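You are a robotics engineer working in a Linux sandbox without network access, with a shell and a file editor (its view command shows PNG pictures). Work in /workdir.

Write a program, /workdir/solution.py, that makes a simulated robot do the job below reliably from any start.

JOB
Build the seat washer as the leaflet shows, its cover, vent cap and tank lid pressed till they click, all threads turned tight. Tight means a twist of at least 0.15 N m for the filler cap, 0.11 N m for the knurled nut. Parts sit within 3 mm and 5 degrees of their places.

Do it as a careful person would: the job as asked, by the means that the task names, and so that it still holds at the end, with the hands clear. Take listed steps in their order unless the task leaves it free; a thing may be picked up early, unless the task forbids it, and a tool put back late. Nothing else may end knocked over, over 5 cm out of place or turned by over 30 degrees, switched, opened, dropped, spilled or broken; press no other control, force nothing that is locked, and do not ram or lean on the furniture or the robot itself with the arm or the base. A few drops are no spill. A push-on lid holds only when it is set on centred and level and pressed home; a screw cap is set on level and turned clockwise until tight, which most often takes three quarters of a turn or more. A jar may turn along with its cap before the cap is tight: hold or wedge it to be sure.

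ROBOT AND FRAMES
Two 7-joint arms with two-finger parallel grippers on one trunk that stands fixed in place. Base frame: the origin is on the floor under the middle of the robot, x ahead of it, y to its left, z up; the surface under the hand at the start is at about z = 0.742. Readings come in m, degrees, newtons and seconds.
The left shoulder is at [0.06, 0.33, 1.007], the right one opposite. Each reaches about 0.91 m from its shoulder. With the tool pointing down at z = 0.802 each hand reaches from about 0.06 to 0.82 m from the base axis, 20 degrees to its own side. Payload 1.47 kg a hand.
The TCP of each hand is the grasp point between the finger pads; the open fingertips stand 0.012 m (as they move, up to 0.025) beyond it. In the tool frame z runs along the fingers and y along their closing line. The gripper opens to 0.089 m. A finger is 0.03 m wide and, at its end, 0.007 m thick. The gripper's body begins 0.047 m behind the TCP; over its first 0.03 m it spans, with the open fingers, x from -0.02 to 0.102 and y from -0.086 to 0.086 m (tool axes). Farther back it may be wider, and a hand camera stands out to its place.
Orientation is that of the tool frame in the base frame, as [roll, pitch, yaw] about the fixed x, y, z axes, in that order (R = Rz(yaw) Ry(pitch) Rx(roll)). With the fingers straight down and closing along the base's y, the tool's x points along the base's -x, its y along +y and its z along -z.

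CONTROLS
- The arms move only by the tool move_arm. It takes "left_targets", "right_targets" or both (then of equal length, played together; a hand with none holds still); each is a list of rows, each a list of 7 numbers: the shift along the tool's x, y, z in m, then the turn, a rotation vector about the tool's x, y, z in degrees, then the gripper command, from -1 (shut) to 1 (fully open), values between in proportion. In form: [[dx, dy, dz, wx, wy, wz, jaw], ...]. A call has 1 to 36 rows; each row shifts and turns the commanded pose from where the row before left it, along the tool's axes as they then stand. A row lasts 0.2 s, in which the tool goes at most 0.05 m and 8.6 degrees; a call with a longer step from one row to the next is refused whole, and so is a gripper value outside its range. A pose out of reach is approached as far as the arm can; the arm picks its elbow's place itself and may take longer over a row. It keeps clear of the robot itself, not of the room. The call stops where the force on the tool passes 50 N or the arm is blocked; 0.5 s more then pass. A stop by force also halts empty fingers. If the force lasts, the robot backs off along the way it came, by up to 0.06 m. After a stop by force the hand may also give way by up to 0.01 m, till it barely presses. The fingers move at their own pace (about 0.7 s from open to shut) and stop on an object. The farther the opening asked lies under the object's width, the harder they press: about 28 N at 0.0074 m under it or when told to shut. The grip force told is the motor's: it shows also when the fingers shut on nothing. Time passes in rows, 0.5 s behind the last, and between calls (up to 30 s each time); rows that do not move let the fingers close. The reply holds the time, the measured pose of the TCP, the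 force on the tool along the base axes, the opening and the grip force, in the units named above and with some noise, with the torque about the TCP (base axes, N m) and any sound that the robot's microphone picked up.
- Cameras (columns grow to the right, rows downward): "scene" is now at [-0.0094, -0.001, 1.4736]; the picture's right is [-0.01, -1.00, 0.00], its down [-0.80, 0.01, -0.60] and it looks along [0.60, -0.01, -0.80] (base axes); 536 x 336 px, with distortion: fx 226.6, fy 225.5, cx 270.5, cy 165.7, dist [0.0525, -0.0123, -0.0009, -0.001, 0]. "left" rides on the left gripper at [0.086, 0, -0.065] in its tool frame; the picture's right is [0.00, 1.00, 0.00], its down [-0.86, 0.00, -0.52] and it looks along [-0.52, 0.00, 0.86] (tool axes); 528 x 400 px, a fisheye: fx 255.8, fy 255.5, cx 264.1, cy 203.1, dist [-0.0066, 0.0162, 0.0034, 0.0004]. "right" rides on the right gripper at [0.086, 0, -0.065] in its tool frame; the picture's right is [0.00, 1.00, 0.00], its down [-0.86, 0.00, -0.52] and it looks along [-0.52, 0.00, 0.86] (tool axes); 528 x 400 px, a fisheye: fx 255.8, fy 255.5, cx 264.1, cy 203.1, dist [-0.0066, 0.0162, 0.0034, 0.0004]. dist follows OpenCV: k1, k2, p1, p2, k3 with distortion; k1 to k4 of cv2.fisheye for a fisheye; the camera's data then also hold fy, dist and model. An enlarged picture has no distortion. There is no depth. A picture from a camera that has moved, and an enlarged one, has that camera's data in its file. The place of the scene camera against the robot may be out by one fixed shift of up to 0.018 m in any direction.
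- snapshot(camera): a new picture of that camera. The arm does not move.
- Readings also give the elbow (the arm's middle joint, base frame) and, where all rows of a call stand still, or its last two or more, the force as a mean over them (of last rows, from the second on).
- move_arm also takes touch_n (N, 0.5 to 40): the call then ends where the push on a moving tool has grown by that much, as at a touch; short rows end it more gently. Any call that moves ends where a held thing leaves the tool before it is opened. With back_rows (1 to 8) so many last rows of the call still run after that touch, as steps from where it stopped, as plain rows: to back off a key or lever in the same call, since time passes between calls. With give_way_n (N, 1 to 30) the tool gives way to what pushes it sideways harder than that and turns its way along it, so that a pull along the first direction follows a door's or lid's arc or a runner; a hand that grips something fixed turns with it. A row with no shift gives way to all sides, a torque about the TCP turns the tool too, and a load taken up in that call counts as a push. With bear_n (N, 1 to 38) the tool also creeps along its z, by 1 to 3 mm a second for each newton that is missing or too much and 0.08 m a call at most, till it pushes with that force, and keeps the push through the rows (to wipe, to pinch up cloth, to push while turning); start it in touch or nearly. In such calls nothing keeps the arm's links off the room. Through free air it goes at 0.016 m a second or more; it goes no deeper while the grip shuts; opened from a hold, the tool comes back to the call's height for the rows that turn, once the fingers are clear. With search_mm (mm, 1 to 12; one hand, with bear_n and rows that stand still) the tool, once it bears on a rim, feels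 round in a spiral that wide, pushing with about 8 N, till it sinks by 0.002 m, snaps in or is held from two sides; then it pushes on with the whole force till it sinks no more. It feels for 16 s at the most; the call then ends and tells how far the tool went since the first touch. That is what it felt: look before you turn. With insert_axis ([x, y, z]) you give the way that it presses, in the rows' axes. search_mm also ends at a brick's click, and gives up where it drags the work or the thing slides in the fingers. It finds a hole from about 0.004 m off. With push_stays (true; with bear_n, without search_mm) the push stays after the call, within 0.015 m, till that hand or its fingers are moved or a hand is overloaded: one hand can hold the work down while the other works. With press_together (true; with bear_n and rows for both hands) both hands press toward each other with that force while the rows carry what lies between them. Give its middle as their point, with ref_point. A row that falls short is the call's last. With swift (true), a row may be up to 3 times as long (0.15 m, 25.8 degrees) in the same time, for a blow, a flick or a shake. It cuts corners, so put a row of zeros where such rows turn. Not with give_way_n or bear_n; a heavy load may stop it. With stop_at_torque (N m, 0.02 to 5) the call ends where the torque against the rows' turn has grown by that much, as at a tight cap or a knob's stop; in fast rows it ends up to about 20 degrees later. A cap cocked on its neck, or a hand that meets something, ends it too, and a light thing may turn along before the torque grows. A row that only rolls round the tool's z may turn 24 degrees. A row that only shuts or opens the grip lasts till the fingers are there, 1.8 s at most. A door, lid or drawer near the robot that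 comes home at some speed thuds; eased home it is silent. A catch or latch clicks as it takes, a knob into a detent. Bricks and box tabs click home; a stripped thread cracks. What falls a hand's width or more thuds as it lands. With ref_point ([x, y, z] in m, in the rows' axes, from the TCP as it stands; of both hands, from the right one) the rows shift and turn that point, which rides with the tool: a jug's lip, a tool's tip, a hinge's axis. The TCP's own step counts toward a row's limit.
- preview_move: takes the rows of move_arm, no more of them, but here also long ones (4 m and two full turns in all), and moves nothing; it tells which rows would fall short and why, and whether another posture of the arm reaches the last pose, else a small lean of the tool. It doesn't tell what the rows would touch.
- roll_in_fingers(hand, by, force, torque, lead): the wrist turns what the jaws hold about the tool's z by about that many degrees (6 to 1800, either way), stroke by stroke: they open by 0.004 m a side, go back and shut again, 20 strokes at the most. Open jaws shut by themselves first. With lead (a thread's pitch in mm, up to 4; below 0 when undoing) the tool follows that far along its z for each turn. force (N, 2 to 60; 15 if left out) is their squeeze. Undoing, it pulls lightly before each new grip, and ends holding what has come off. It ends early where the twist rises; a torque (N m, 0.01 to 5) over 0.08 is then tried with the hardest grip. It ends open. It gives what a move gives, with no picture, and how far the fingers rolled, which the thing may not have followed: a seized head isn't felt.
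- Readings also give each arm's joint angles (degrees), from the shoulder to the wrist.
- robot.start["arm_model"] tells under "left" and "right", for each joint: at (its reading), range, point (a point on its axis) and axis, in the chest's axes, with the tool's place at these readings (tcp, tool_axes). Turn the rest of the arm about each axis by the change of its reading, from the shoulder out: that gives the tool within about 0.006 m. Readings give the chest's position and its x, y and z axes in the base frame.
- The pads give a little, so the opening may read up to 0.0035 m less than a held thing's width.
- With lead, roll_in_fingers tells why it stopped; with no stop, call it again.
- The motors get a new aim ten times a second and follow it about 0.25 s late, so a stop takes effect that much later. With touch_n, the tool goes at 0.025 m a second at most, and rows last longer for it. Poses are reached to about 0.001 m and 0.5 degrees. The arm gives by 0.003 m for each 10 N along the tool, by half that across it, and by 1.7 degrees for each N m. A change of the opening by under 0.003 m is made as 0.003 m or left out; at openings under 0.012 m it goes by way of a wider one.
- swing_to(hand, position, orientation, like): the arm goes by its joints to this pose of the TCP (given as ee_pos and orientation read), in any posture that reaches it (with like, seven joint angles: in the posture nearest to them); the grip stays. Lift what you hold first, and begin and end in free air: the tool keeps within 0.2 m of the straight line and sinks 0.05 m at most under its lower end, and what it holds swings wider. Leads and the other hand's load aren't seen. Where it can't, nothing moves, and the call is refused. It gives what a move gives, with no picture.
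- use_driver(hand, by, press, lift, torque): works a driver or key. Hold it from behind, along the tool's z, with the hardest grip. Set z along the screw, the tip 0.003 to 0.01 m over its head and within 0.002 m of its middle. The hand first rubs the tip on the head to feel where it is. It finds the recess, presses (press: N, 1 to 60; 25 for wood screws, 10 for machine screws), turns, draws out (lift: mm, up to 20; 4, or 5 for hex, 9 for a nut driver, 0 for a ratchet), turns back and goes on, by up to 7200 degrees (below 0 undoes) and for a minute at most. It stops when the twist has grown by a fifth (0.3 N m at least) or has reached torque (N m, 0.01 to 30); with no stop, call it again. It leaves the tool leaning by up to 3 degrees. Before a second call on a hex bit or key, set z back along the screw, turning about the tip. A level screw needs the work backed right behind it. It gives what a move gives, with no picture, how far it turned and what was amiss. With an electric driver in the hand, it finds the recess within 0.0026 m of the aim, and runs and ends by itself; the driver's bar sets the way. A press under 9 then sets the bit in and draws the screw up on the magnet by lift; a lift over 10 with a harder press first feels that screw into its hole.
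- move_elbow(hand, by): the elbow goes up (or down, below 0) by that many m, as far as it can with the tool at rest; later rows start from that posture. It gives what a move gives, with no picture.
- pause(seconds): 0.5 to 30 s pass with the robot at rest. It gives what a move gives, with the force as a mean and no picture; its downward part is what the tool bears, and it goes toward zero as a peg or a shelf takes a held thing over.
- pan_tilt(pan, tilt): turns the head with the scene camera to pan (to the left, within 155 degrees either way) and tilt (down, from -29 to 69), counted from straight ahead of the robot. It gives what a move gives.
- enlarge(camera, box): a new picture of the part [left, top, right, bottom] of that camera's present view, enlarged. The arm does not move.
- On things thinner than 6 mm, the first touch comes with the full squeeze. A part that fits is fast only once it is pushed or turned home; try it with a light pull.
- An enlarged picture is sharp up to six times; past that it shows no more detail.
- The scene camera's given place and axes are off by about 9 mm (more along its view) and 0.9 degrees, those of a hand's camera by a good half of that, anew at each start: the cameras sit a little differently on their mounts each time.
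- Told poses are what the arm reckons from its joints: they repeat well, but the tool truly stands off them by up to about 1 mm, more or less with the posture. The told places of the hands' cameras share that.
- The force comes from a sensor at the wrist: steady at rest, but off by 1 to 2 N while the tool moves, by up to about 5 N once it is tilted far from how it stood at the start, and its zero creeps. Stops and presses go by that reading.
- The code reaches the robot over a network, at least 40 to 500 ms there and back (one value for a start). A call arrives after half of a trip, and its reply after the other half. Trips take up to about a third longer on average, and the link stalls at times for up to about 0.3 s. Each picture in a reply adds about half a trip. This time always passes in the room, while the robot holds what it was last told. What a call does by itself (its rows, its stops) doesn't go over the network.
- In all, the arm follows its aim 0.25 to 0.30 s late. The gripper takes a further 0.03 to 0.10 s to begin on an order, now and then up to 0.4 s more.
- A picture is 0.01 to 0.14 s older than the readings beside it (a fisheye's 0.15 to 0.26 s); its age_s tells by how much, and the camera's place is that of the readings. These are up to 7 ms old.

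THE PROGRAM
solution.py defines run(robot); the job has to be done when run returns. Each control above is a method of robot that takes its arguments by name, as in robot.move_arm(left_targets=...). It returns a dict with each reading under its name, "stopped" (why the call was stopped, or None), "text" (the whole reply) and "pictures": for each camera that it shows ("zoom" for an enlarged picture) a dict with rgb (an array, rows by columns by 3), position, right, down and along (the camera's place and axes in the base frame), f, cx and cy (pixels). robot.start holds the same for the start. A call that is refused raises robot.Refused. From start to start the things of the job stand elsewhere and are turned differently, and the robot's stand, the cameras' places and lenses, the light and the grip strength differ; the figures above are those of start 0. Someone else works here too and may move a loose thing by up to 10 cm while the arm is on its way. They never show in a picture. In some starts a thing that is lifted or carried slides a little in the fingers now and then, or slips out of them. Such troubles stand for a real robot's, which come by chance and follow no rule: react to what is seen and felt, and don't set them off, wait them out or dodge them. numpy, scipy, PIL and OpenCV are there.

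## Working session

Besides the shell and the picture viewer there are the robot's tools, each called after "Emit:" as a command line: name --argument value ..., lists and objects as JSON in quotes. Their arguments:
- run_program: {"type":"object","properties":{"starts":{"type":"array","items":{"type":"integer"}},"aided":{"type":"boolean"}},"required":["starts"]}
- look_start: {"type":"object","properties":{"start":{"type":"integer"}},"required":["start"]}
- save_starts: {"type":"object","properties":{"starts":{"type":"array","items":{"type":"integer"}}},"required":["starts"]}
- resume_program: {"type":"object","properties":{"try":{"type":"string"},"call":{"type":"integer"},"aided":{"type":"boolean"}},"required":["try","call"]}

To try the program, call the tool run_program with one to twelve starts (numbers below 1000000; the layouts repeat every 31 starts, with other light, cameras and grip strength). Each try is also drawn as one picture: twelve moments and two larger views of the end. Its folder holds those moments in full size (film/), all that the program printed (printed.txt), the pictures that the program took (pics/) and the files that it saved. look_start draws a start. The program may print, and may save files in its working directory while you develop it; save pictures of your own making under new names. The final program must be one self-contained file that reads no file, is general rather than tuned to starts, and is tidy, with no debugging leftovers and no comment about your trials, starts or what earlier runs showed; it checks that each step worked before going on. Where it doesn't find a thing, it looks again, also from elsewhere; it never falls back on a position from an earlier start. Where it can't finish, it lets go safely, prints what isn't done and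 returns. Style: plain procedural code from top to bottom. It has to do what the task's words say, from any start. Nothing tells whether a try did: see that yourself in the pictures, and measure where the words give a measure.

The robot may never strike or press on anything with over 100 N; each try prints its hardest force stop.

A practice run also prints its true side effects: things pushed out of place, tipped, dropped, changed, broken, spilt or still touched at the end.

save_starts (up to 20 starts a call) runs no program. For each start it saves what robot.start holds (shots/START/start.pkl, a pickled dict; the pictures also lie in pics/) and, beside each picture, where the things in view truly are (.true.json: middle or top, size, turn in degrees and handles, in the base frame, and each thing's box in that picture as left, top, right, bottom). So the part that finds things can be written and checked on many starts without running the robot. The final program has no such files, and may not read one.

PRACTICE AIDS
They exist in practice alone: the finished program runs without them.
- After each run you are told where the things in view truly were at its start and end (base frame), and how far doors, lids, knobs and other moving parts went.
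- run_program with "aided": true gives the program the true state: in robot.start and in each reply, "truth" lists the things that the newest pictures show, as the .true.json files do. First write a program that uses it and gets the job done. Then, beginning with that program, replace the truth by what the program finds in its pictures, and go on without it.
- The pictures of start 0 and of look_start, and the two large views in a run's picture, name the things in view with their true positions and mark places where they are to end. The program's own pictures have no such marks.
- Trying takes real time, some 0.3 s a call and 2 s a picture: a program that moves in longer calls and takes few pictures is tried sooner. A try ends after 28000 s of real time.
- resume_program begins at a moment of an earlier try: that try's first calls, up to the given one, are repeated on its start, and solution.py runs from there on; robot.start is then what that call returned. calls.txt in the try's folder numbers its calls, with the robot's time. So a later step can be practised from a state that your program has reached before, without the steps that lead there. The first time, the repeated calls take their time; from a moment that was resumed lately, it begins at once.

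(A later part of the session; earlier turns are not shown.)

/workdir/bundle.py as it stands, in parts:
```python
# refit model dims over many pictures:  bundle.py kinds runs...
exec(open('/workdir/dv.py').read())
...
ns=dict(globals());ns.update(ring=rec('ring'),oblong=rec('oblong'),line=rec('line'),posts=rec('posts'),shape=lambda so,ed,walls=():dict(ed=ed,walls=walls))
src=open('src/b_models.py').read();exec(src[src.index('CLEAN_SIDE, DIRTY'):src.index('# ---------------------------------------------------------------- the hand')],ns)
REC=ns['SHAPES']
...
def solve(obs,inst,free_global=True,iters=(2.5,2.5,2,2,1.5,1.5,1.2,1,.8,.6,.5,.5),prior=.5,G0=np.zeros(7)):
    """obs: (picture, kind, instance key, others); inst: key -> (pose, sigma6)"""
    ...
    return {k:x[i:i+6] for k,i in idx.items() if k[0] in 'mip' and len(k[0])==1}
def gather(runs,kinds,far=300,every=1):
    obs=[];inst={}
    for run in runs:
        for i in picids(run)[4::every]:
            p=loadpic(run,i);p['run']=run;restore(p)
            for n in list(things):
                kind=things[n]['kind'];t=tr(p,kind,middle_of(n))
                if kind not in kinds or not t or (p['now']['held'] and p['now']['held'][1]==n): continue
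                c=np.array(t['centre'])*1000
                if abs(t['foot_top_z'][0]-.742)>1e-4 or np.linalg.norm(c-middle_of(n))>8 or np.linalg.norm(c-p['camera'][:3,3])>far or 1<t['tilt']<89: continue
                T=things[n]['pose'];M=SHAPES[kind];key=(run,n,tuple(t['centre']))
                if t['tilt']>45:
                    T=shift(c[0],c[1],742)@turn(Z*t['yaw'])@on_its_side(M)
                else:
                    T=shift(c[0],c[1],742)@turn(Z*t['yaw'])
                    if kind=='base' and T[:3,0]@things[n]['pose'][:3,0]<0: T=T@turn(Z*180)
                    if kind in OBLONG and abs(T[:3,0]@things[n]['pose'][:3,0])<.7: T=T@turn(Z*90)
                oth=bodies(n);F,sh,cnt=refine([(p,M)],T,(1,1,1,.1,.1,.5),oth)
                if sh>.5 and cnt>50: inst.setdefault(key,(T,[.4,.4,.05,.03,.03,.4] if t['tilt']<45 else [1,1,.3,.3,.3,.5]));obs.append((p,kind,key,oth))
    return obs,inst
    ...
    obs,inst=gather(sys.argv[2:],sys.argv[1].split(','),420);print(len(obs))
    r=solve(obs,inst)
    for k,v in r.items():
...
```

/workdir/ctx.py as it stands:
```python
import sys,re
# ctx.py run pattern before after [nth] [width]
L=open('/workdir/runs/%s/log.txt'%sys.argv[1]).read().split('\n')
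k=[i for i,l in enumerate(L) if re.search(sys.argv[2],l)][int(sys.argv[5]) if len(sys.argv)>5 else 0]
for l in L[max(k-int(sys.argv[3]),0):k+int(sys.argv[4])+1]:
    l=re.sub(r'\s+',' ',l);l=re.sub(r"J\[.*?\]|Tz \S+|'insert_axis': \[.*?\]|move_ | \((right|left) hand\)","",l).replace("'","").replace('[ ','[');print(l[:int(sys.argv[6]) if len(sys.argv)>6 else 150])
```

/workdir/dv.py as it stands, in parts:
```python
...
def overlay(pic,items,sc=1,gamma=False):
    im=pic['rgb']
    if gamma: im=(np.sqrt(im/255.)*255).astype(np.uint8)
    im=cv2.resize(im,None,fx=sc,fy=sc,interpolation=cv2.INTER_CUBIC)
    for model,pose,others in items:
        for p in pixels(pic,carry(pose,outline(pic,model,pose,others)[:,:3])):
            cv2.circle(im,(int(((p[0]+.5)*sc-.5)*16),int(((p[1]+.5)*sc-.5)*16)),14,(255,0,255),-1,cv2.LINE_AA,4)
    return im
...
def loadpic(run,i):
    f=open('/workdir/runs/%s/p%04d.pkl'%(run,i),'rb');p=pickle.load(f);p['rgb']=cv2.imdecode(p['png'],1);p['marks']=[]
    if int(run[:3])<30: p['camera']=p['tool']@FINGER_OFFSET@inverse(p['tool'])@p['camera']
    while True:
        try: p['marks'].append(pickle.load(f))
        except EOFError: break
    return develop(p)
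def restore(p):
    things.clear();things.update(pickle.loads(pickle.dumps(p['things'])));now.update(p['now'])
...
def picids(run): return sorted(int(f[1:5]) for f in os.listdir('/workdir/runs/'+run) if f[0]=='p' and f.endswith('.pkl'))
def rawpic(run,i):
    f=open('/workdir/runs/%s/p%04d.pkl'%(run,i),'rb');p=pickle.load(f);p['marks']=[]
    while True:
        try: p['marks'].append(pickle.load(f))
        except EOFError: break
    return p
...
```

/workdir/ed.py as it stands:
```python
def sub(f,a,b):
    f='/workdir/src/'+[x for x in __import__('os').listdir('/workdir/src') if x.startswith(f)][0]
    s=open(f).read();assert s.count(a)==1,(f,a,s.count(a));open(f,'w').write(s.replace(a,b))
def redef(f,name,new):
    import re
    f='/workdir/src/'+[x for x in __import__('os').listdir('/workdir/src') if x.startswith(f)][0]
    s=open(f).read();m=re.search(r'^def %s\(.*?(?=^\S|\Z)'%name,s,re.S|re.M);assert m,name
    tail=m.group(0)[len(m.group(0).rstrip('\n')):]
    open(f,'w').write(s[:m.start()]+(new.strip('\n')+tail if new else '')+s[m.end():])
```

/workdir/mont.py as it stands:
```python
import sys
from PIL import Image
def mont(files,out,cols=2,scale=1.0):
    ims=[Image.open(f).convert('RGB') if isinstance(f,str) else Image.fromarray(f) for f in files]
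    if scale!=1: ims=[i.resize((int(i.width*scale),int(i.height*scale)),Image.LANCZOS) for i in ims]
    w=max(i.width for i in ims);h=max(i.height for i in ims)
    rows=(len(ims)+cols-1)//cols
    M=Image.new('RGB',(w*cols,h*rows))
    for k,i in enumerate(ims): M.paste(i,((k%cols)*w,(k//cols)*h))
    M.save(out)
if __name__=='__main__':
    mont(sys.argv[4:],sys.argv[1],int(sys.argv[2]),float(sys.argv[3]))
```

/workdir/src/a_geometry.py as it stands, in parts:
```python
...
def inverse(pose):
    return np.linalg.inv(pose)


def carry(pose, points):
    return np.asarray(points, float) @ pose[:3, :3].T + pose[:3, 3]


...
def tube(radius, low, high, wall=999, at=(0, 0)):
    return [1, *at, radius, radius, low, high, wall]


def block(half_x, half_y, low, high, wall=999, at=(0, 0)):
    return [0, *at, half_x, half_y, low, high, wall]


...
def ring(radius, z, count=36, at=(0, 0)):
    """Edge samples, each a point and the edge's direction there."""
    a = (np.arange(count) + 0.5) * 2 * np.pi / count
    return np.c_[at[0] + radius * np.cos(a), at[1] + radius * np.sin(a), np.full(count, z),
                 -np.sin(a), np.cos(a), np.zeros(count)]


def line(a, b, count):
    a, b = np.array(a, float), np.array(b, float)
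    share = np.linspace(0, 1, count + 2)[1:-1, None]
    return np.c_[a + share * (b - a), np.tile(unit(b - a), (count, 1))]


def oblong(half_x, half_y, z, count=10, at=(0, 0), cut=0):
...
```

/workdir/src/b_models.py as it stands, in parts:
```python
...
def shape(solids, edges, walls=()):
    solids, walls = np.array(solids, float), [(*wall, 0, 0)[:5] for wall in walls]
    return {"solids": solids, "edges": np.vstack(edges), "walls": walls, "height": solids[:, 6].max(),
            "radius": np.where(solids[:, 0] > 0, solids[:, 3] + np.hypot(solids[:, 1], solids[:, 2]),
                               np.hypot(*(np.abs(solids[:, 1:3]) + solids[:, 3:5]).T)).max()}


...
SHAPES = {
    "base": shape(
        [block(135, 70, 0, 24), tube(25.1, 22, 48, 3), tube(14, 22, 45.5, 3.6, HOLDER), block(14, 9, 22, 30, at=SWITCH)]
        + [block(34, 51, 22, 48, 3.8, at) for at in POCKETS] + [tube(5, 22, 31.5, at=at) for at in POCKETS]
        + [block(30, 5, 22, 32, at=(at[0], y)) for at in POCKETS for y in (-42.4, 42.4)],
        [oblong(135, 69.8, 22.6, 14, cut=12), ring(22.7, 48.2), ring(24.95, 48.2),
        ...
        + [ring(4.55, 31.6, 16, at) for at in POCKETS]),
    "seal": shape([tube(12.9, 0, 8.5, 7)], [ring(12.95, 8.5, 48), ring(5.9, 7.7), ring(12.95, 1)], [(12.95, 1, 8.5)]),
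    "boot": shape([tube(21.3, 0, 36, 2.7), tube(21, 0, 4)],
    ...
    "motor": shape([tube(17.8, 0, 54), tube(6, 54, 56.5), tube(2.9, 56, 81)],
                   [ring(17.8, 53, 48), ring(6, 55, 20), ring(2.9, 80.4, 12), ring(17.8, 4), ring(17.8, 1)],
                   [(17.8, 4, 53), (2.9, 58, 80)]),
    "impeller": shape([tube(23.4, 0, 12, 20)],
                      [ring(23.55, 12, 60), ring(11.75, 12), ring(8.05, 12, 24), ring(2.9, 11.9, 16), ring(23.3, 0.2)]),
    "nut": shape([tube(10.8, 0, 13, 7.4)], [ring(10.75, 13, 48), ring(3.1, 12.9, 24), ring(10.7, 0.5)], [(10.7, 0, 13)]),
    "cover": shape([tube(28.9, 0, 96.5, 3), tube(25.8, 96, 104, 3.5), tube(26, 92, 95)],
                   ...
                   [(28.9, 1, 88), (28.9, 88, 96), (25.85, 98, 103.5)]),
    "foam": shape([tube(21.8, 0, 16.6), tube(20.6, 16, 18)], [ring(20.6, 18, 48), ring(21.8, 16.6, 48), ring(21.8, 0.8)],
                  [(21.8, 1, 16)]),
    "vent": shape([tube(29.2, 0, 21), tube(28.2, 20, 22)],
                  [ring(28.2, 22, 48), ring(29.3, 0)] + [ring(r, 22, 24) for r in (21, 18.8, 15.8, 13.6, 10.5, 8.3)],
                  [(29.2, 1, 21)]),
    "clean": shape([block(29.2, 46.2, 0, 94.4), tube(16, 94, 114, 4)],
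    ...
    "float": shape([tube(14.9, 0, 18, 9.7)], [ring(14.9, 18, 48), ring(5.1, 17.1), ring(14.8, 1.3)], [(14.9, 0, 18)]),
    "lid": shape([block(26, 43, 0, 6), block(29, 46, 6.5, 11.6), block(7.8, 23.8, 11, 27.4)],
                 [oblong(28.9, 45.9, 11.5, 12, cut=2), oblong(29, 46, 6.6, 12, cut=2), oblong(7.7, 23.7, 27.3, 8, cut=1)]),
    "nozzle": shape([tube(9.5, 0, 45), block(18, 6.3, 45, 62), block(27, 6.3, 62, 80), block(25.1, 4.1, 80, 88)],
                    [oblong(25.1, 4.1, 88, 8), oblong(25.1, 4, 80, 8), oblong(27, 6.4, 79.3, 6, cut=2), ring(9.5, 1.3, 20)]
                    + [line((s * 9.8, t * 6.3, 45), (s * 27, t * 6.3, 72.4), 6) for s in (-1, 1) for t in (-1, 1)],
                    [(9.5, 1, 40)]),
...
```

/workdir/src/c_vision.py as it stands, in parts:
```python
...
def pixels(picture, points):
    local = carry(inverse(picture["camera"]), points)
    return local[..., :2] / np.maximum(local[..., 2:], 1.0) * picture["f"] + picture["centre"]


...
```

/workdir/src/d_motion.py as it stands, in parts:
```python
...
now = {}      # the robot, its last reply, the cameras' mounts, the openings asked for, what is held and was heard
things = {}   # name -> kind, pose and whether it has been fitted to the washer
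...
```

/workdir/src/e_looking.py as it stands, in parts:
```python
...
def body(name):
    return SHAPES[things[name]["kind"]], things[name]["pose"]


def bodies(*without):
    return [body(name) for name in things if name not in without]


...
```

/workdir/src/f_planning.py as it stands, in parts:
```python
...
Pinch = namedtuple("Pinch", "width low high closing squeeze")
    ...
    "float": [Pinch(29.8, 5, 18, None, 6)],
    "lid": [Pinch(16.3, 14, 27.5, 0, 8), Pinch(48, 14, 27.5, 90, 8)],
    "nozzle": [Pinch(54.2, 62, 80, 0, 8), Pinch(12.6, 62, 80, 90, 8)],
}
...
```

View /workdir/v.png

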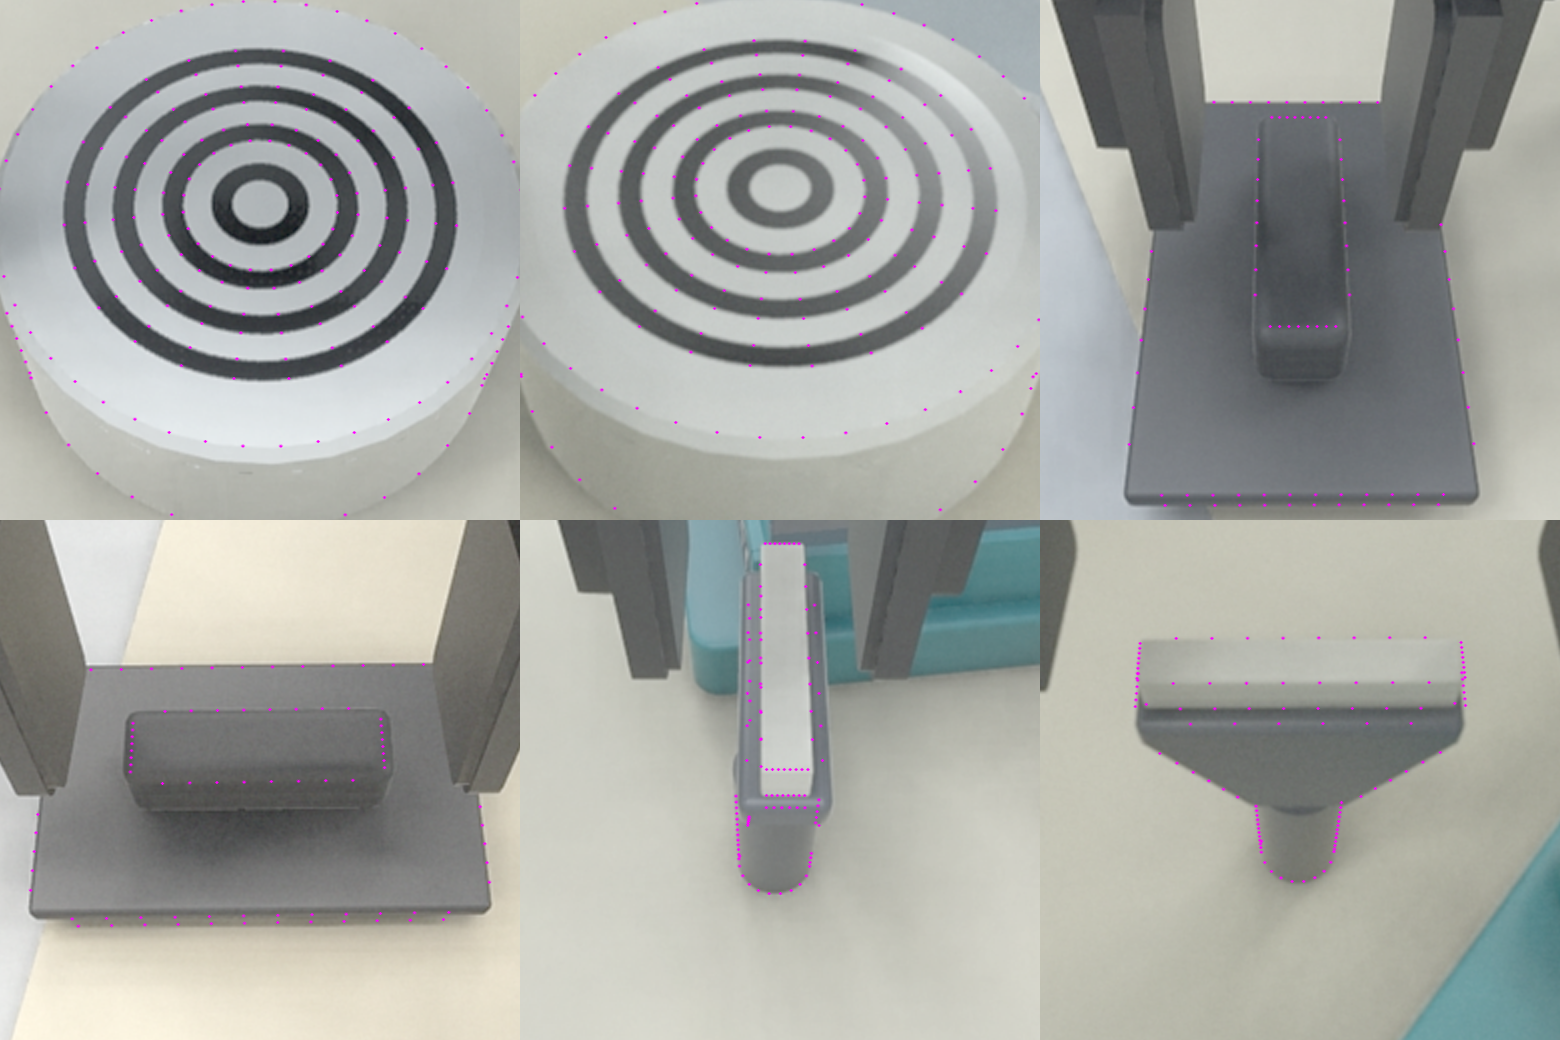

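```bash
cd /workdir; python3 - <<'E'
exec(open('ed.py').read())
sub('b_models','''block(7.8, 23.8, 11, 27.4)],
                 [oblong(28.9, 45.9, 11.5, 12, cut=2), oblong(29, 46, 6.6, 12, cut=2), oblong(7.7, 23.7, 27.3, 8, cut=1)]),''',
'''block(7.8, 25.4, 11, 26.8)],
                 [oblong(28.9, 45.9, 11.5, 12, cut=2), oblong(29, 46, 6.6, 12, cut=2), oblong(7.9, 25.5, 26.7, 8, cut=2)]),''')
sub('b_models','''block(18, 6.3, 45, 62), block(27, 6.3, 62, 80), block(25.1, 4.1, 80, 88)],
                    [oblong(25.1, 4.1, 88, 8), oblong(25.1, 4, 80, 8), oblong(27, 6.4, 79.3, 6, cut=2), ring(9.5, 1.3, 20)]
                    + [line((s * 9.8, t * 6.3, 45), (s * 27, t * 6.3, 72.4), 6) for s in (-1, 1) for t in (-1, 1)],''',
'''block(18, 7.7, 45, 62), block(26.6, 7.7, 62, 79), block(25.1, 4.1, 79, 88)],
                    [oblong(25.1, 4.1, 88, 8), oblong(25.1, 4, 80, 8), oblong(26.7, 7.8, 78.8, 6, cut=2), ring(9.5, 1.3, 20)]
                    + [line((s * 9.8, t * 7.7, 45), (s * 27, t * 7.7, 72.4), 6) for s in (-1, 1) for t in (-1, 1)],''')
s=open('bundle.py').read()
s=s.replace("""                if kind not in kinds or not t or""","""                if kind=='vent' and not things[n]['fitted'] and things[n]['pose'][2,3]<748:
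                    VP.setdefault(run,[T for q in [rawpic(run,j) for j in picids(run)] for m,T in q['marks'] if m=='vent'][:1]) if run not in VP else 0
                    if VP[run]: t=dict(centre=tuple((VP[run][0][:3,3]/1000).round(4)+(0,0,.011)),foot_top_z=[.742],tilt=0,yaw=0)
                if kind not in kinds or not t or""").replace("def gather(","VP={}\ndef gather(").replace("[.4,.4,.05,.03,.03,.4] if","[2,2,.05,.03,.03,.4] if kind=='vent' else [.4,.4,.05,.03,.03,.4] if").replace("r=solve(obs,inst)","r=solve(obs,inst,free_global=False,prior=1)")
open('bundle.py','w').write(s)
E
R=$(cd runs; ls -d 034*); time (python3 bundle.py lid,nozzle,vent,base $R > o1.txt & python3 bundle.py motor,foam,nut,float,boot,seal $R > o2.txt; wait); grep -v median o1.txt o2.txt -h
```

```text
522
global [-0.0, -0.0, 0.0, 0.0, 0.0, -0.0, -0.0] [0.0, 0.0, 0.0, 0.0, 0.0, 0.0, 0.0]

 boot ring (21.3, 35.9) found 0.93: 21.27(0.01) 36.06(0.11) 
 boot ring (18.2, 35) found 0.88: 18.16(0.01) 35.13(0.11) 
 boot ring (21.2, 1.3) found 0.99: 21.19(0.02) 1.57(0.12) 
 boot wall (21.3, 2, 35) found 0.99: 21.27(0.01) 
 seal ring (12.95, 8.5) found 0.92: 12.92(0.01) 8.71(0.11) 
 seal ring (5.9, 7.7) found 0.97: 5.91(0.01) 7.95(0.11) 
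 seal ring (12.95, 1) found 0.96: 13.01(0.01) 1.26(0.12) 
 seal wall (12.95, 1, 8.5) found 0.99: 12.95(0.01) 
 foam ring (20.6, 18) found 0.97: 21.69(0.01) 16.93(0.10) 
 foam ring (21.8, 16.6) found 0.97: 21.69(0.01) 16.93(0.10) 
 foam ring (21.8, 0.8) found 0.85: 21.77(0.02) 0.92(0.11) 
 foam wall (21.8, 1, 16) found 0.74: 21.71(0.01) 
 nut ring (10.75, 13) found 0.95: 10.73(0.01) 13.01(0.10) 
 nut ring (3.1, 12.9) found 0.90: 2.98(0.01) 12.88(0.10) 
 nut ring (10.7, 0.5) found 0.91: 10.74(0.01) 0.64(0.11) 
 nut wall (10.7, 0, 13) found 0.95: 10.70(0.01) 
 float ring (14.9, 18) found 0.98: 14.90(0.01) 17.98(0.10) 
 float ring (5.1, 17.1) found 0.98: 5.01(0.01) 17.31(0.10) 
 float ring (14.8, 1.3) found 0.94: 14.79(0.01) 1.48(0.11) 
 float wall (14.9, 0, 18) found 0.97: 14.83(0.01) 
 motor ring (17.8, 53) found 0.69: 17.82(0.01) 52.65(0.11) 
 motor ring (6, 55) found 0.82: 6.02(0.02) 54.49(0.12) 
 motor ring (2.9, 80.4) found 0.64: 3.08(0.02) 79.75(0.12) 
 motor ring (17.8, 4) found 0.77: 18.04(0.03) 2.54(0.13) 
 motor ring (17.8, 1) found 0.77: 18.03(0.03) 2.50(0.13) 
 motor wall (17.8, 4, 53) found 0.68: 17.69(0.01) 
 motor wall (2.9, 58, 80) found 0.81: 3.00(0.01) 
('m', '034_start1', 'right') [-0.35  0.71 -0.77  0.54  0.08 -0.12]
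('m', '034_start1', 'left') [-0.27 -0.48  0.36 -0.15  0.08 -0.03]
('m', '034_start2', 'right') [-0.28 -0.55 -0.11 -0.28  0.09 -0.03]
('m', '034_start4', 'left') [ 0.15 -0.27  1.85 -0.06 -0.11 -0.05]
('m', '034_start4', 'right') [-0.28  0.23  0.73  0.19  0.1  -0.07]
('m', '034_start5', 'left') [ 0.25  0.27  0.63 -0.19 -0.14 -0.07]
('m', '034_start5', 'right') [-0.4   0.24  0.38  0.08  0.06 -0.19]
('m', '034_start6', 'left') [-0.36  0.1  -0.54  0.16  0.07 -0.03]
('m', '034_start6', 'right') [-0.15  0.31 -1.47  0.26  0.12 -0.09]
('m', '034_start7', 'right') [ 0.07  0.49 -0.4   0.22 -0.05 -0.06]
('m', '034_start7', 'left') [-0.23  0.05 -0.04 -0.07 -0.12 -0.09]
('m', '034_start8', 'right') [ 0.03  0.4  -0.26  0.38  0.05 -0.09]
('m', '034_start8', 'left') [ 0.13  0.47  0.56  0.24  0.17 -0.12]
('m', '034_start9', 'left') [-0.36  0.14  0.46  0.3  -0.04 -0.16]
('m', '034_start9', 'right') [ 0.64 -0.24  1.09 -0.07 -0.01 -0.05]
real	3m20.209s
user	5m20.216s
sys	0m16.790s
```

```bash
cd /workdir; tail -45 o1.txt | cut -c1-150
```

```text
(no output)
```

```bash
cd /workdir; R=$(cd runs; ls -d 034*); time (python3 bundle.py lid,nozzle,float $R > o1.txt 2>&1 & python3 bundle.py vent,boot,seal $R > o2.txt 2>&1; wait); grep -v -E "median|'m'" o1.txt o2.txt -h | cut -c1-200
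```

```text
439
global [0.0, 0.0, 0.0, 0.0, -0.0, -0.0, 0.0] [0.0, 0.0, 0.0, 0.0, 0.0, 0.0, 0.0]

 lid oblong (28.9, 45.9, 11.5) found 0.85: 29.12(0.01) 45.91(0.01) 9.97(0.07) 
 lid oblong (29, 46, 6.6) found 0.88: 29.51(0.01) 46.56(0.02) 6.37(0.08) 
 lid oblong (7.9, 25.5, 26.7) found 0.64: 7.67(0.01) 25.47(0.01) 25.32(0.07) 
 float ring (14.9, 18) found 0.97: 14.90(0.01) 16.43(0.07) 
 float ring (5.1, 17.1) found 1.00: 5.08(0.01) 15.65(0.07) 
 float ring (14.8, 1.3) found 0.95: 14.81(0.01) -0.05(0.08) 
 float wall (14.9, 0, 18) found 0.97: 14.87(0.01) 
 nozzle oblong (25.1, 4.1, 88) found 0.88: 25.00(0.02) 4.08(0.01) 85.69(0.04) 
 nozzle oblong (25.1, 4, 80) found 0.88: 25.13(0.02) 4.07(0.01) 78.35(0.04) 
 nozzle oblong (26.7, 7.8, 78.8) found 0.44: 26.68(0.02) 7.93(0.01) 77.16(0.04) 
 nozzle ring (9.5, 1.3) found 0.89: 9.74(0.01) -1.21(0.06) 
 nozzle wall (9.5, 1, 40) found 0.88: 9.57(0.01) 
154
global [-0.0, -0.0, 0.0, 0.0, 0.0, -0.0, 0.0] [0.0, 0.0, 0.0, 0.0, 0.0, 0.0, 0.0]

 seal ring (12.95, 8.5) found 0.91: 12.92(0.01) 8.98(0.15) 
 seal ring (5.9, 7.7) found 0.96: 5.91(0.01) 8.22(0.15) 
 seal ring (12.95, 1) found 0.94: 12.99(0.01) 1.53(0.15) 
 seal wall (12.95, 1, 8.5) found 0.99: 12.94(0.01) 
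 vent ring (28.2, 22) found 0.69: 29.32(0.02) 21.31(0.16) 
 vent ring (29.3, 0) found 0.47: 29.23(0.04) -0.89(0.17) 
 vent ring (21, 22) found 0.83: 21.24(0.02) 22.47(0.16) 
 vent ring (18.8, 22) found 0.86: 18.73(0.02) 22.49(0.16) 
 vent ring (15.8, 22) found 0.87: 15.86(0.02) 22.48(0.16) 
 vent ring (13.6, 22) found 0.89: 13.42(0.02) 22.47(0.16) 
 vent ring (10.5, 22) found 0.89: 10.55(0.02) 22.49(0.16) 
 vent ring (8.3, 22) found 0.88: 8.08(0.02) 22.46(0.16) 
 vent wall (29.2, 1, 21) found 0.68: 29.37(0.03) 
 boot ring (21.3, 35.9) found 0.94: 21.24(0.01) 36.38(0.14) 
 boot ring (18.2, 35) found 0.88: 18.13(0.01) 35.46(0.14) 
 boot ring (21.2, 1.3) found 0.98: 21.14(0.02) 1.89(0.15) 
 boot wall (21.3, 2, 35) found 1.00: 21.24(0.01) 
real	2m53.847s
user	3m58.732s
sys	0m9.385s
```

```bash
cd /workdir; python3 - <<'E'
exec(open('ed.py').read())
sub('b_models','[ring(12.95, 8.5, 48), ring(5.9, 7.7), ring(12.95, 1)]','[ring(12.95, 8.6, 48), ring(5.9, 7.9), ring(13, 1.2)]')
sub('b_models','''[ring(17.8, 53, 48), ring(6, 55, 20), ring(2.9, 80.4, 12), ring(17.8, 4), ring(17.8, 1)],
                   [(17.8, 4, 53), (2.9, 58, 80)]),''','''[ring(17.8, 52.6, 48), ring(6, 54.5, 20), ring(3, 79.7, 12), ring(18, 2.4)],
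                   [(17.7, 4, 52), (3, 58, 79)]),''')
sub('b_models','ring(3.1, 12.9, 24)','ring(3, 12.9, 24)')
sub('b_models','''shape([tube(21.8, 0, 16.6), tube(20.6, 16, 18)], [ring(20.6, 18, 48), ring(21.8, 16.6, 48), ring(21.8, 0.8)],
                  [(21.8, 1, 16)]),''','''shape([tube(21.7, 0, 16.9), tube(20.6, 16, 18)], [ring(21.7, 16.9, 60), ring(21.8, 0.9)], [(21.7, 1, 16)]),''')
sub('b_models','''[ring(28.2, 22, 48), ring(29.3, 0)] + [ring(r, 22, 24) for r in (21, 18.8, 15.8, 13.6, 10.5, 8.3)],
                  [(29.2, 1, 21)]),''','''[ring(29.3, 21, 48), ring(29.3, 0)] + [ring(r, 22.1, 20) for r in (21.2, 18.7, 15.85, 13.4, 10.55, 8.1)],
                  [(29.35, 1, 21)]),''')
sub('b_models','''[oblong(28.9, 45.9, 11.5, 12, cut=2), oblong(29, 46, 6.6, 12, cut=2), oblong(7.9, 25.5, 26.7, 8, cut=2)]),''',
'''[oblong(29.1, 45.9, 11.5, 12, cut=2), oblong(29.5, 46.5, 7.8, 12, cut=2), oblong(7.7, 25.5, 26.9, 8, cut=2)]),''')
sub('b_models','''[oblong(25.1, 4.1, 88, 8), oblong(25.1, 4, 80, 8), oblong(26.7, 7.8, 78.8, 6, cut=2), ring(9.5, 1.3, 20)]''',
'''[oblong(25, 4.1, 87.4, 8), oblong(25.1, 4.1, 79.9, 8), oblong(26.7, 7.9, 78.7, 6, cut=2), ring(9.7, 0.5, 20)]''')
sub('b_models','block(25.1, 4.1, 79, 88)]','block(25, 4.1, 79, 87.5)]')
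sub('f_planning','Pinch(48, 14, 27.5, 90, 8)','Pinch(52.4, 14, 27.5, 90, 8)')
sub('f_planning','Pinch(12.6, 62, 80, 90, 8)','Pinch(16.3, 62, 80, 90, 8)')
E
for r in runs/02[89]* runs/03*; do grep -B4 -H -E '!!!.*(slipped|slid|sit in the fingers)' $r/log.txt | sed -E "s/J\[[^]]*\]//; s/Tz [^ ]*//; s/F \[[^]]*\]//; s/runs.//; s/.log.txt//; s/move_ //; s/ \((right|left) hand\)//; s/  +/ /g" | grep -E '#|!!!' | cut -c1-150 | tail -12; done
```

```text
028_start3-#128 235s R 3 [508.3, 85.3, 808.8] g 56.8 0.1 
028_start3-#129 237s R 5 {'touch_n': 5} [508.2, 85.3, 795.1] g 56.8 0.0 
028_start3-#130 239s R 5 [508.0, 85.5, 795.5] g 40.0 2.0 
028_start3-#131 240s R 5 [507.9, 86.0, 824.9] g 38.7 0.1 stopped in row 5: the held thing left the tool 
028_start3:!!! boot: it slipped out of the fingers
034_start1-#465 1019s R 10 {'touch_n': 5} [789.7, -283.7, 839.7] g 23.2 0.1 
034_start1-#466 1021s R 5 [789.7, -283.6, 839.6] g 8.8 28.0 
034_start1-#467 1022s R 4 [789.9, -283.8, 869.9] g 0.0 20.6 stopped in row 4: the held thing left the tool 
034_start1:!!! waste: it slipped out of the fingers
034_start6-#72 145s L 6 {'touch_n': 5} [506.6, 138.7, 791.9] g 56.4 0.1 
034_start6-#73 148s L 5 [507.1, 138.5, 793.2] g 33.6 8.7 
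034_start6-#74 149s L 5 [506.8, 138.4, 822.2] g 33.6 8.3 
034_start6-#75 152s L 11 [678.0, 74.9, 849.3] g 30.4 0.0 stopped in row 11: the held thing left the tool 
034_start6:!!! boot: it slipped out of the fingers
034_start7-#256 563s R 6 {'touch_n': 5} [572.6, -216.4, 776.5] g 56.8 0.1 
034_start7-#257 566s R 5 [572.5, -216.4, 776.1] g 42.0 2.1 stopped in row 5: the held thing left the tool 
034_start7-#258 567s R 5 [571.6, -216.8, 805.3] g 38.7 0.0 stopped in row 4: the held thing left the tool 
034_start7:!!! foam: it slipped out of the fingers
034_start7-#472 1034s R 7 {'touch_n': 5} [666.6, -373.0, 780.5] g 30.8 0.1 
034_start7-#473 1036s R 5 [666.6, -372.9, 780.4] g 16.0 20.7 
034_start7-#474 1037s R 4 [666.6, -372.5, 810.2] g 16.0 20.8 
034_start7-#475 1039s R 11 [681.7, -306.5, 938.8] g 7.5 0.0 stopped in row 5: the held thing left the tool {'heard': 'thud'}
034_start7:!!! lid: it slipped out of the fingers
034_start9-#285 617s L 6 {'touch_n': 5} [568.8, -124.8, 777.7] g 56.8 0.0 
034_start9-#286 619s L 5 [568.9, -124.9, 778.4] g 39.6 2.1 
034_start9-#287 621s L 5 [568.2, -125.2, 807.9] g 38.8 0.1 stopped in row 5: the held thing left the tool 
034_start9:!!! foam: it slipped out of the fingers
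```

```bash
cd /workdir; for s in 1 2 4 5 7 8 9; do python3 ctx.py 034_start$s 'checkpoint foam' 0 32 0 120 | grep -E '^#|!!!|held|PLAN' | grep -v -E 'picture|swing' | sed -n '7,12p'; echo; done; python3 ctx.py 034_start6 'boot: it slipped' 3 22 0 150
```

```text
#294 656s R 5 [460.2, -372.5, 776.9] F [0.1, -0.7, 0.7]  g 40.0 2.0 
#295 657s R 4 [460.9, -371.6, 806.9] F [-0.3, -0.6, -0.7]  g 40.0 2.0 
#296 662s R 17 [702.6, -44.6, 911.8] F [0.0, -0.4, -0.1]  g 39.6 0.9  
 held foam 0.9 d[1.23 0.18 0.31] r[-0.45 1.67 -0.4 ]
#298 664s R 3 [703.9, -45.4, 906.1] F [-0.1, -0.6, -0.2]  g 39.6 1.7 
#299 666s R 4 {touch_n: 3} [703.9, -44.8, 897.7] F [0.0, -0.3, -0.4]  g 39.6 1.8 stopped in row 4: TOUCH 

#292 666s R 5 [512.1, -19.7, 775.9] F [-0.6, -0.3, 1.6]  g 39.5 1.7 
#293 668s R 5 [511.7, -20.2, 805.8] F [-0.8, -0.4, 0.6]  g 39.5 1.8 
#294 671s R 10 [644.7, -90.6, 911.6] F [-0.7, -0.7, 0.7]  g 39.5 2.0  
 held foam 0.92 d[0.81 0.1 -0.48] r[0.06 0.58 -0.32]
#296 674s R 3 [643.6, -90.7, 905.2] F [-0.6, -0.5, 1.1]  g 39.5 2.3 
#297 676s R 4 {touch_n: 3} [644.3, -90.6, 896.9] F [-0.7, -0.4, 0.9]  g 39.5 1.7 stopped in row 4: the held thing left t

#304 675s R 5 [512.2, -76.1, 777.1] F [-0.2, -0.1, 0.2]  g 39.9 1.5 
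#305 677s R 5 [511.9, -76.3, 807.6] F [-0.3, 0.0, -0.4]  g 39.9 1.4 
#306 680s R 12 [644.4, -40.3, 913.1] F [-0.1, -0.5, -0.6]  g 39.9 1.9  
 held foam 0.88 d[0.17 0.04 0.15] r[0.15 0.3 0.01]
#308 683s R 3 [644.6, -40.1, 906.6] F [-0.1, -0.3, -0.5]  g 39.9 1.2 
#309 685s R 4 {touch_n: 3} [645.0, -40.0, 899.1] F [-0.4, 0.2, -0.4]  g 39.9 1.6 stopped in row 4: TOUCH 

#289 637s R 5 [486.3, -143.0, 776.1] F [-0.3, 0.2, 1.4]  g 39.5 1.6 
#290 639s R 5 [486.2, -143.0, 806.6] F [-0.1, 0.7, 0.8]  g 39.5 1.4 
#291 642s R 11 [688.3, -182.7, 911.4] F [-0.3, 0.3, 0.4]  g 39.5 1.9  
 held foam 0.95 d[0.98 0.15 -0.53] r[-0.33 0.21 -0.37]
#293 645s R 3 [686.9, -182.9, 904.9] F [-0.2, 0.3, 0.4]  g 39.5 1.7 
#294 646s R 4 {touch_n: 3} [687.4, -182.9, 897.5] F [-0.2, 0.5, 0.7]  g 39.5 2.2 stopped in row 4: TOUCH 

#257 566s R 5 [572.5, -216.4, 776.1] F [0.2, 0.6, 0.3]  g 42.0 2.1 stopped in row 5: the held thing left the tool 
#258 567s R 5 [571.6, -216.8, 805.3] F [0.3, 0.4, 0.1]  g 38.7 0.0 stopped in row 4: the held thing left the tool 
!!! foam: it slipped out of the fingers
#259 570s R 7 [571.9, -216.2, 992.0] F [0.5, 0.3, 0.4]  g 38.7 0.0 
#261 573s R 3 [524.3, -216.9, 1016.6] F [0.4, 0.1, 0.0]  g 88.8 0.1 
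PLAN foam final 18 right pinch 43.6 tilt 8 from [572. -217. 742.] roll 3 to [713. -87. 862.] roll 8

#296 612s R 5 [412.6, -244.8, 775.8] F [0.2, 0.7, 1.0]  g 40.0 1.9 
#297 614s R 5 [412.1, -245.2, 806.3] F [0.4, 0.7, 0.2]  g 40.0 1.8 
#298 617s R 12 [610.9, -136.9, 911.0] F [0.6, 0.6, 0.2]  g 40.0 1.6  
 held foam 0.93 d[-0.46 0.17 0.44] r[-0.25 -0.15 -0.17]
#300 619s R 3 [611.2, -137.3, 904.8] F [0.5, 0.7, 0.3]  g 40.0 2.0 
#301 621s R 4 {touch_n: 3} [611.4, -136.9, 894.7] F [0.4, 0.8, 0.2]  g 40.0 1.6 stopped in row 4: TOUCH 

#286 619s L 5 [568.9, -124.9, 778.4] F [-0.5, 0.1, 1.8]  g 39.6 2.1 
#287 621s L 5 [568.2, -125.2, 807.9] F [-0.7, 0.1, 0.0]  g 38.8 0.1 stopped in row 5: the held thing left the tool 
!!! foam: it slipped out of the fingers
#288 623s L 7 [568.0, -125.0, 992.0] F [-0.4, 0.2, 0.3]  g 38.8 0.1 
#291 630s R 3 [520.5, -125.4, 1016.4] F [-0.2, 0.8, 0.7]  g 88.8 0.1 
PLAN foam final 20 left pinch 43.6 tilt 8 from [571. -125. 742.] roll 59 to [682. 56. 863.] roll -6

#73 148s L 5 [507.1, 138.5, 793.2] F [-0.2, 0.2, 2.7]  g 33.6 8.7 
#74 149s L 5 [506.8, 138.4, 822.2] F [0.1, 0.2, -0.6]  g 33.6 8.3 
#75 152s L 11 [678.0, 74.9, 849.3] F [0.3, -0.1, -0.1]  g 30.4 0.0  stopped in row 11: the held thing left the tool 
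!!! boot: it slipped out of the fingers
#76 154s L 6 [678.1, 75.1, 992.0] F [0.7, 0.1, 0.0]  g 30.4 0.1 
#77 156s swing L 0 [379.8, 499.8, 1042.0] F [0.4, -0.1, 0.2]  g 30.4 0.0  
#78 160s swing R 0 [629.9, 74.1, 1016.3] F [-0.1, 0.4, 0.0]  g 88.7 0.1  
#79 162s R 3 [629.8, 75.1, 1016.5] F [0.3, 0.5, -0.3]  g 88.7 0.0 
#80 picture right
 search boot 1 0.00 
#81 165s swing R 0 [379.2, -500.1, 1041.6] F [0.1, 0.1, -0.4]  g 88.7 0.1  
#82 168s swing L 0 [530.2, 164.5, 1016.5] F [0.5, 0.0, 0.2]  g 30.4 0.1  
#83 169s L 3 [529.5, 164.9, 1016.7] F [0.6, 0.0, 0.2]  g 88.7 0.0 
#84 picture left
 search boot 2 0.00 
#85 172s swing L 0 [379.2, 500.1, 1042.6] F [0.7, 0.4, 0.4]  g 88.7 0.0  
#86 175s swing R 0 [671.7, -15.9, 1017.2] F [-0.2, -0.1, -0.5]  g 88.7 0.1  
#87 177s R 3 [671.4, -14.9, 1017.6] F [-0.1, 0.3, -0.4]  g 88.7 0.1 
#88 picture right
 search boot 3 0.00 
#89 180s swing R 0 [379.8, -500.2, 1041.6] F [0.0, 0.1, -0.7]  g 88.7 0.1  
#90 183s swing L 0 [451.7, 219.3, 1016.6] F [0.7, 0.3, 0.3]  g 88.7 0.1  
#91 184s L 3 [451.6, 219.6, 1016.7] F [0.7, 0.4, 0.3]  g 88.7 0.0 
#92 picture left
#93 186s swing L 0 [652.2, 220.2, 1016.4] F [0.6, 0.3, 0.3]  g 88.7 0.1  
#94 187s L 3 [651.8, 220.0, 1016.4] F [0.4, 0.3, 0.1]  g 88.7 0.1 
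```

```bash
cd /workdir; for s in 2 4; do python3 ctx.py 034_start$s "boot: it doesn" 22 0 0 175 | grep -v washer; echo; done
```

```text
 true-minus-mine boot [0.4 0.7 -0.5] true [0.59, 0.094, 0.76] tilt 0 yaw 91.0
#71 166s R 6 {touch_n: 5} [589.7, 93.6, 792.7] F [-0.6, -0.2, 0.2]  g 56.4 0.1 
#72 168s R 5 [589.7, 93.9, 793.4] F [-0.4, -0.4, 2.7]  g 34.0 8.5 
#73 170s R 5 [589.2, 93.9, 824.0] F [-0.2, 0.0, -0.1]  g 34.0 7.8 
#74 174s R 15 [645.5, -90.4, 851.3] F [0.0, -0.1, -0.2]  g 34.0 8.7  
#75 picture right
 held boot 0.85 d[0.22 -0.17 0.26] r[0.41 0.12 0.19]
 true-minus-mine boot [-0. 0.6 -0.2] true [0.645, -0.09, 0.818] tilt 1 yaw 17.0
#76 177s R 3 [645.7, -90.0, 844.9] F [-0.1, -0.2, -0.1]  g 34.0 8.2 
#77 178s R 8 {touch_n: 3} [645.8, -89.8, 839.1] F [-0.3, -0.2, 0.2]  g 34.0 8.3 stopped in row 4: TOUCH 
#78 182s R 14 {bear_n: 8, } [645.6, -89.6, 827.5] F [-3.2, -1.1, 5.2]  g 34.0 8.6  
 pressed boot [d[-0.13 0. 10.39] r[-0.19 -0.14 -0. ]]
#79 185s R 10 {bear_n: 8, , search_mm: 3} [646.4, -89.9, 820.6] F [0.6, 0.0, -0.5]  g 34.0 7.8  stopped in row 10: it sank and bears again, or is held from two sides {the righ
 pressed boot [d[1.1 0.19 3.49] r[0.35 -0.62 -0. ]]
#80 186s R 3 [646.3, -89.8, 821.6] F [-0.2, -0.2, 0.3]  g 50.3 0.1 
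#81 188s R 5 [646.8, -89.7, 846.4] F [-0.1, -0.1, 0.0]  g 50.3 0.1 
#82 picture right
 sight boot 0 d[0. 0. 0.] r[0. -0. -0.] [645.23 -89.9 766.29] tilt 0.1 yaw -75.1
 askew boot 0.88 [646.85 -89.65 782.73] tilt 15.8 yaw -75.4
 seated boot 0.88 d[1.62 0.25 16.44] r[3.93 -15.1 -0.27]
!!! boot: it doesnt sit right

 true-minus-mine boot [-1. -0. -2.] true [0.666, 0.203, 0.76] tilt 0 yaw -123.0
#98 212s L 6 {touch_n: 5} [666.6, 202.9, 794.3] F [0.0, 0.0, 0.2]  g 56.6 0.1 
#99 215s L 5 [666.9, 202.8, 795.0] F [-0.5, 0.2, 2.5]  g 33.8 6.6 
#100 217s L 5 [666.5, 202.7, 825.3] F [0.0, 0.0, -0.3]  g 33.8 5.9 
#101 220s L 15 [645.3, -39.6, 853.1] F [0.1, 0.1, -0.3]  g 33.8 6.6  
#102 picture left
 held boot 0.84 d[0.91 -0.19 -0.9 ] r[0.49 0.21 0.21]
 true-minus-mine boot [-1.2 1.1 -3. ] true [0.645, -0.039, 0.818] tilt 0 yaw 164.0
#103 223s L 3 [644.5, -40.0, 846.4] F [0.1, 0.2, -0.3]  g 33.8 6.6 
#104 225s L 8 {touch_n: 3} [645.1, -40.0, 840.1] F [0.3, 0.1, 0.4]  g 33.8 6.4 stopped in row 4: TOUCH 
#105 228s L 14 {bear_n: 8, } [646.3, -40.6, 827.4] F [1.8, -0.9, 5.5]  g 33.8 6.8  
 pressed boot [d[2.03 -1.18 9.76] r[-0.38 -0.66 0. ]]
#106 233s L 9 {bear_n: 8, , search_mm: 3} [646.0, -40.4, 820.1] F [0.8, -0.2, 1.1]  g 33.8 6.7  stopped in row 9: it sank and bears again, or is held from two sides {the left 
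 pressed boot [d[1.52 -0.66 2.45] r[-0.01 -0.41 0. ]]
#107 234s L 3 [646.1, -40.4, 820.3] F [0.2, 0.3, 0.0]  g 50.9 0.0 
#108 236s L 5 [646.0, -40.4, 845.4] F [0.0, 0.0, -0.2]  g 50.9 0.0 
#109 picture left
 sight boot 0 d[0. 0. 0.] r[-0. 0. 0.] [645.59 -40.69 767.8 ] tilt 0.1 yaw -75.2
 askew boot 0.86 [642.36 -38.44 784.05] tilt 21.1 yaw -77.9
 seated boot 0.86 d[-3.23 2.24 16.25] r[9.11 19.13 -0.72]
!!! boot: it doesnt sit right
```

```bash
cd /workdir; for s in 1 2 4 5 7 8 9; do python3 ctx.py 034_start$s "pressed boot" 5 0 -1 125 | grep -E 'touch|bear|pressed|true'; echo; done; cat > t19.py <<'E'
exec(open('/workdir/dv.py').read())
ims=[]
for run,i in (('034_start2',75),('034_start4',102),('034_start2',82),):
    p=loadpic(run,i);restore(p)
    for n,T in p['marks']: things[n]['pose']=T
    T=things['boot']['pose']
    if now['held']: T=p['tool']@np.diag([1,p['gap']/42.6,1,1])@inverse(p['tool'])@T
    im=overlay(p,[(SHAPES['boot'],T,bodies('boot')),(*body('base'),[(SHAPES['boot'],T)])],2,True);c=(pixels(p,carry(T,Z*10))*2).astype(int)
    im=np.pad(im,((300,300),(300,300),(0,0)));ims.append(im[c[1]+40:c[1]+560,c[0]+40:c[0]+560][::-1,::-1])
mont(ims,'v.png',3,1)
E
python3 t19.py
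```

```text
 true-minus-mine boot [1.1 0.5 -0.1] true [0.704, -0.045, 0.816] tilt 0 yaw -92.0
#112 249s L 8 {touch_n: 3} [703.4, -45.6, 819.0] F [-0.2, -0.1, 0.6]  g 34.8 7.3 stopped in row 8: TOUCH 
#113 251s L 6 {bear_n: 8, } [704.0, -46.0, 817.0] F [-2.1, 1.1, 6.8]  g 34.8 7.3 
 pressed boot [d[1.14 -0.41 -1.95] r[-0.16 -0.51 0. ]]

 true-minus-mine boot [-0.2 0.2 -0.4] true [0.645, -0.09, 0.818] tilt 1 yaw 21.0
#96 217s R 8 {touch_n: 3} [654.6, -87.5, 817.7] F [0.2, -0.2, 0.0]  g 33.6 9.4 stopped in row 8: TOUCH 
#97 219s R 6 {bear_n: 8, } [654.7, -87.5, 817.6] F [-4.0, -1.9, 8.0]  g 34.0 9.3 
 pressed boot [d[1.23 0.17 1.89] r[0.38 -1.05 0. ]]

 true-minus-mine boot [0.6 1.1 -0.6] true [0.646, -0.039, 0.818] tilt 6 yaw -180.0
#124 269s R 8 {touch_n: 3} [637.9, -44.3, 837.3] F [0.0, -0.5, -0.8]  g 34.6 8.0 stopped in row 4: TOUCH 
#125 273s R 13 {bear_n: 8, } [638.2, -43.7, 817.8] F [-4.0, -2.3, 7.4]  g 35.0 8.3  
 pressed boot [d[0.24 0.05 -0.22] r[-0.08 0.04 0. ]]

 true-minus-mine boot [-0.6 -0.3 -0.6] true [0.689, -0.182, 0.817] tilt 0 yaw 28.0
#91 211s R 8 {touch_n: 3} [687.3, -183.8, 818.3] F [0.3, 0.4, 0.3]  g 33.4 6.5 stopped in row 8: TOUCH 
#92 213s R 6 {bear_n: 8, } [688.3, -183.6, 817.6] F [-1.5, -0.1, 7.0]  g 33.8 7.0 
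 pressed boot [d[1.9 0.38 -0.1 ] r[-0.12 -0.24 -0. ]]

 true-minus-mine boot [0.4 0.1 0.1] true [0.713, -0.087, 0.819] tilt 0 yaw -75.0
#77 174s R 8 {touch_n: 3} [711.8, -87.1, 816.7] F [-0.1, 0.3, 1.1]  g 33.5 7.3 stopped in row 8: TOUCH 
#78 176s R 6 {bear_n: 8, } [712.6, -86.5, 815.4] F [-1.5, 0.0, 7.2]  g 34.1 6.6 
 pressed boot [d[0.95 1.28 -0.8 ] r[0.16 -0.32 -0. ]]

 true-minus-mine boot [0.1 -0.1 -0.5] true [0.612, -0.137, 0.817] tilt 0 yaw -83.0
#91 194s R 8 {touch_n: 3} [611.6, -136.5, 817.2] F [0.0, 0.5, 0.7]  g 34.0 7.4 stopped in row 8: TOUCH 
#92 196s R 6 {bear_n: 8, } [612.2, -136.2, 815.4] F [-1.2, -0.4, 6.5]  g 34.0 8.2 
 pressed boot [d[1.14 0.26 -1.65] r[-0.13 -0.11 0. ]]

 true-minus-mine boot [0.6 0.1 -0.1] true [0.683, 0.058, 0.819] tilt 0 yaw -124.0
#106 231s L 8 {touch_n: 3} [682.6, 57.2, 817.1] F [-0.5, -0.2, 0.5]  g 34.4 7.0 stopped in row 8: TOUCH 
#107 233s L 6 {bear_n: 8, } [682.8, 57.1, 815.0] F [-1.3, 0.6, 6.5]  g 34.4 7.1 
 pressed boot [d[1.42 0.28 -2.4 ] r[-0.04 -0.38 -0. ]]
```

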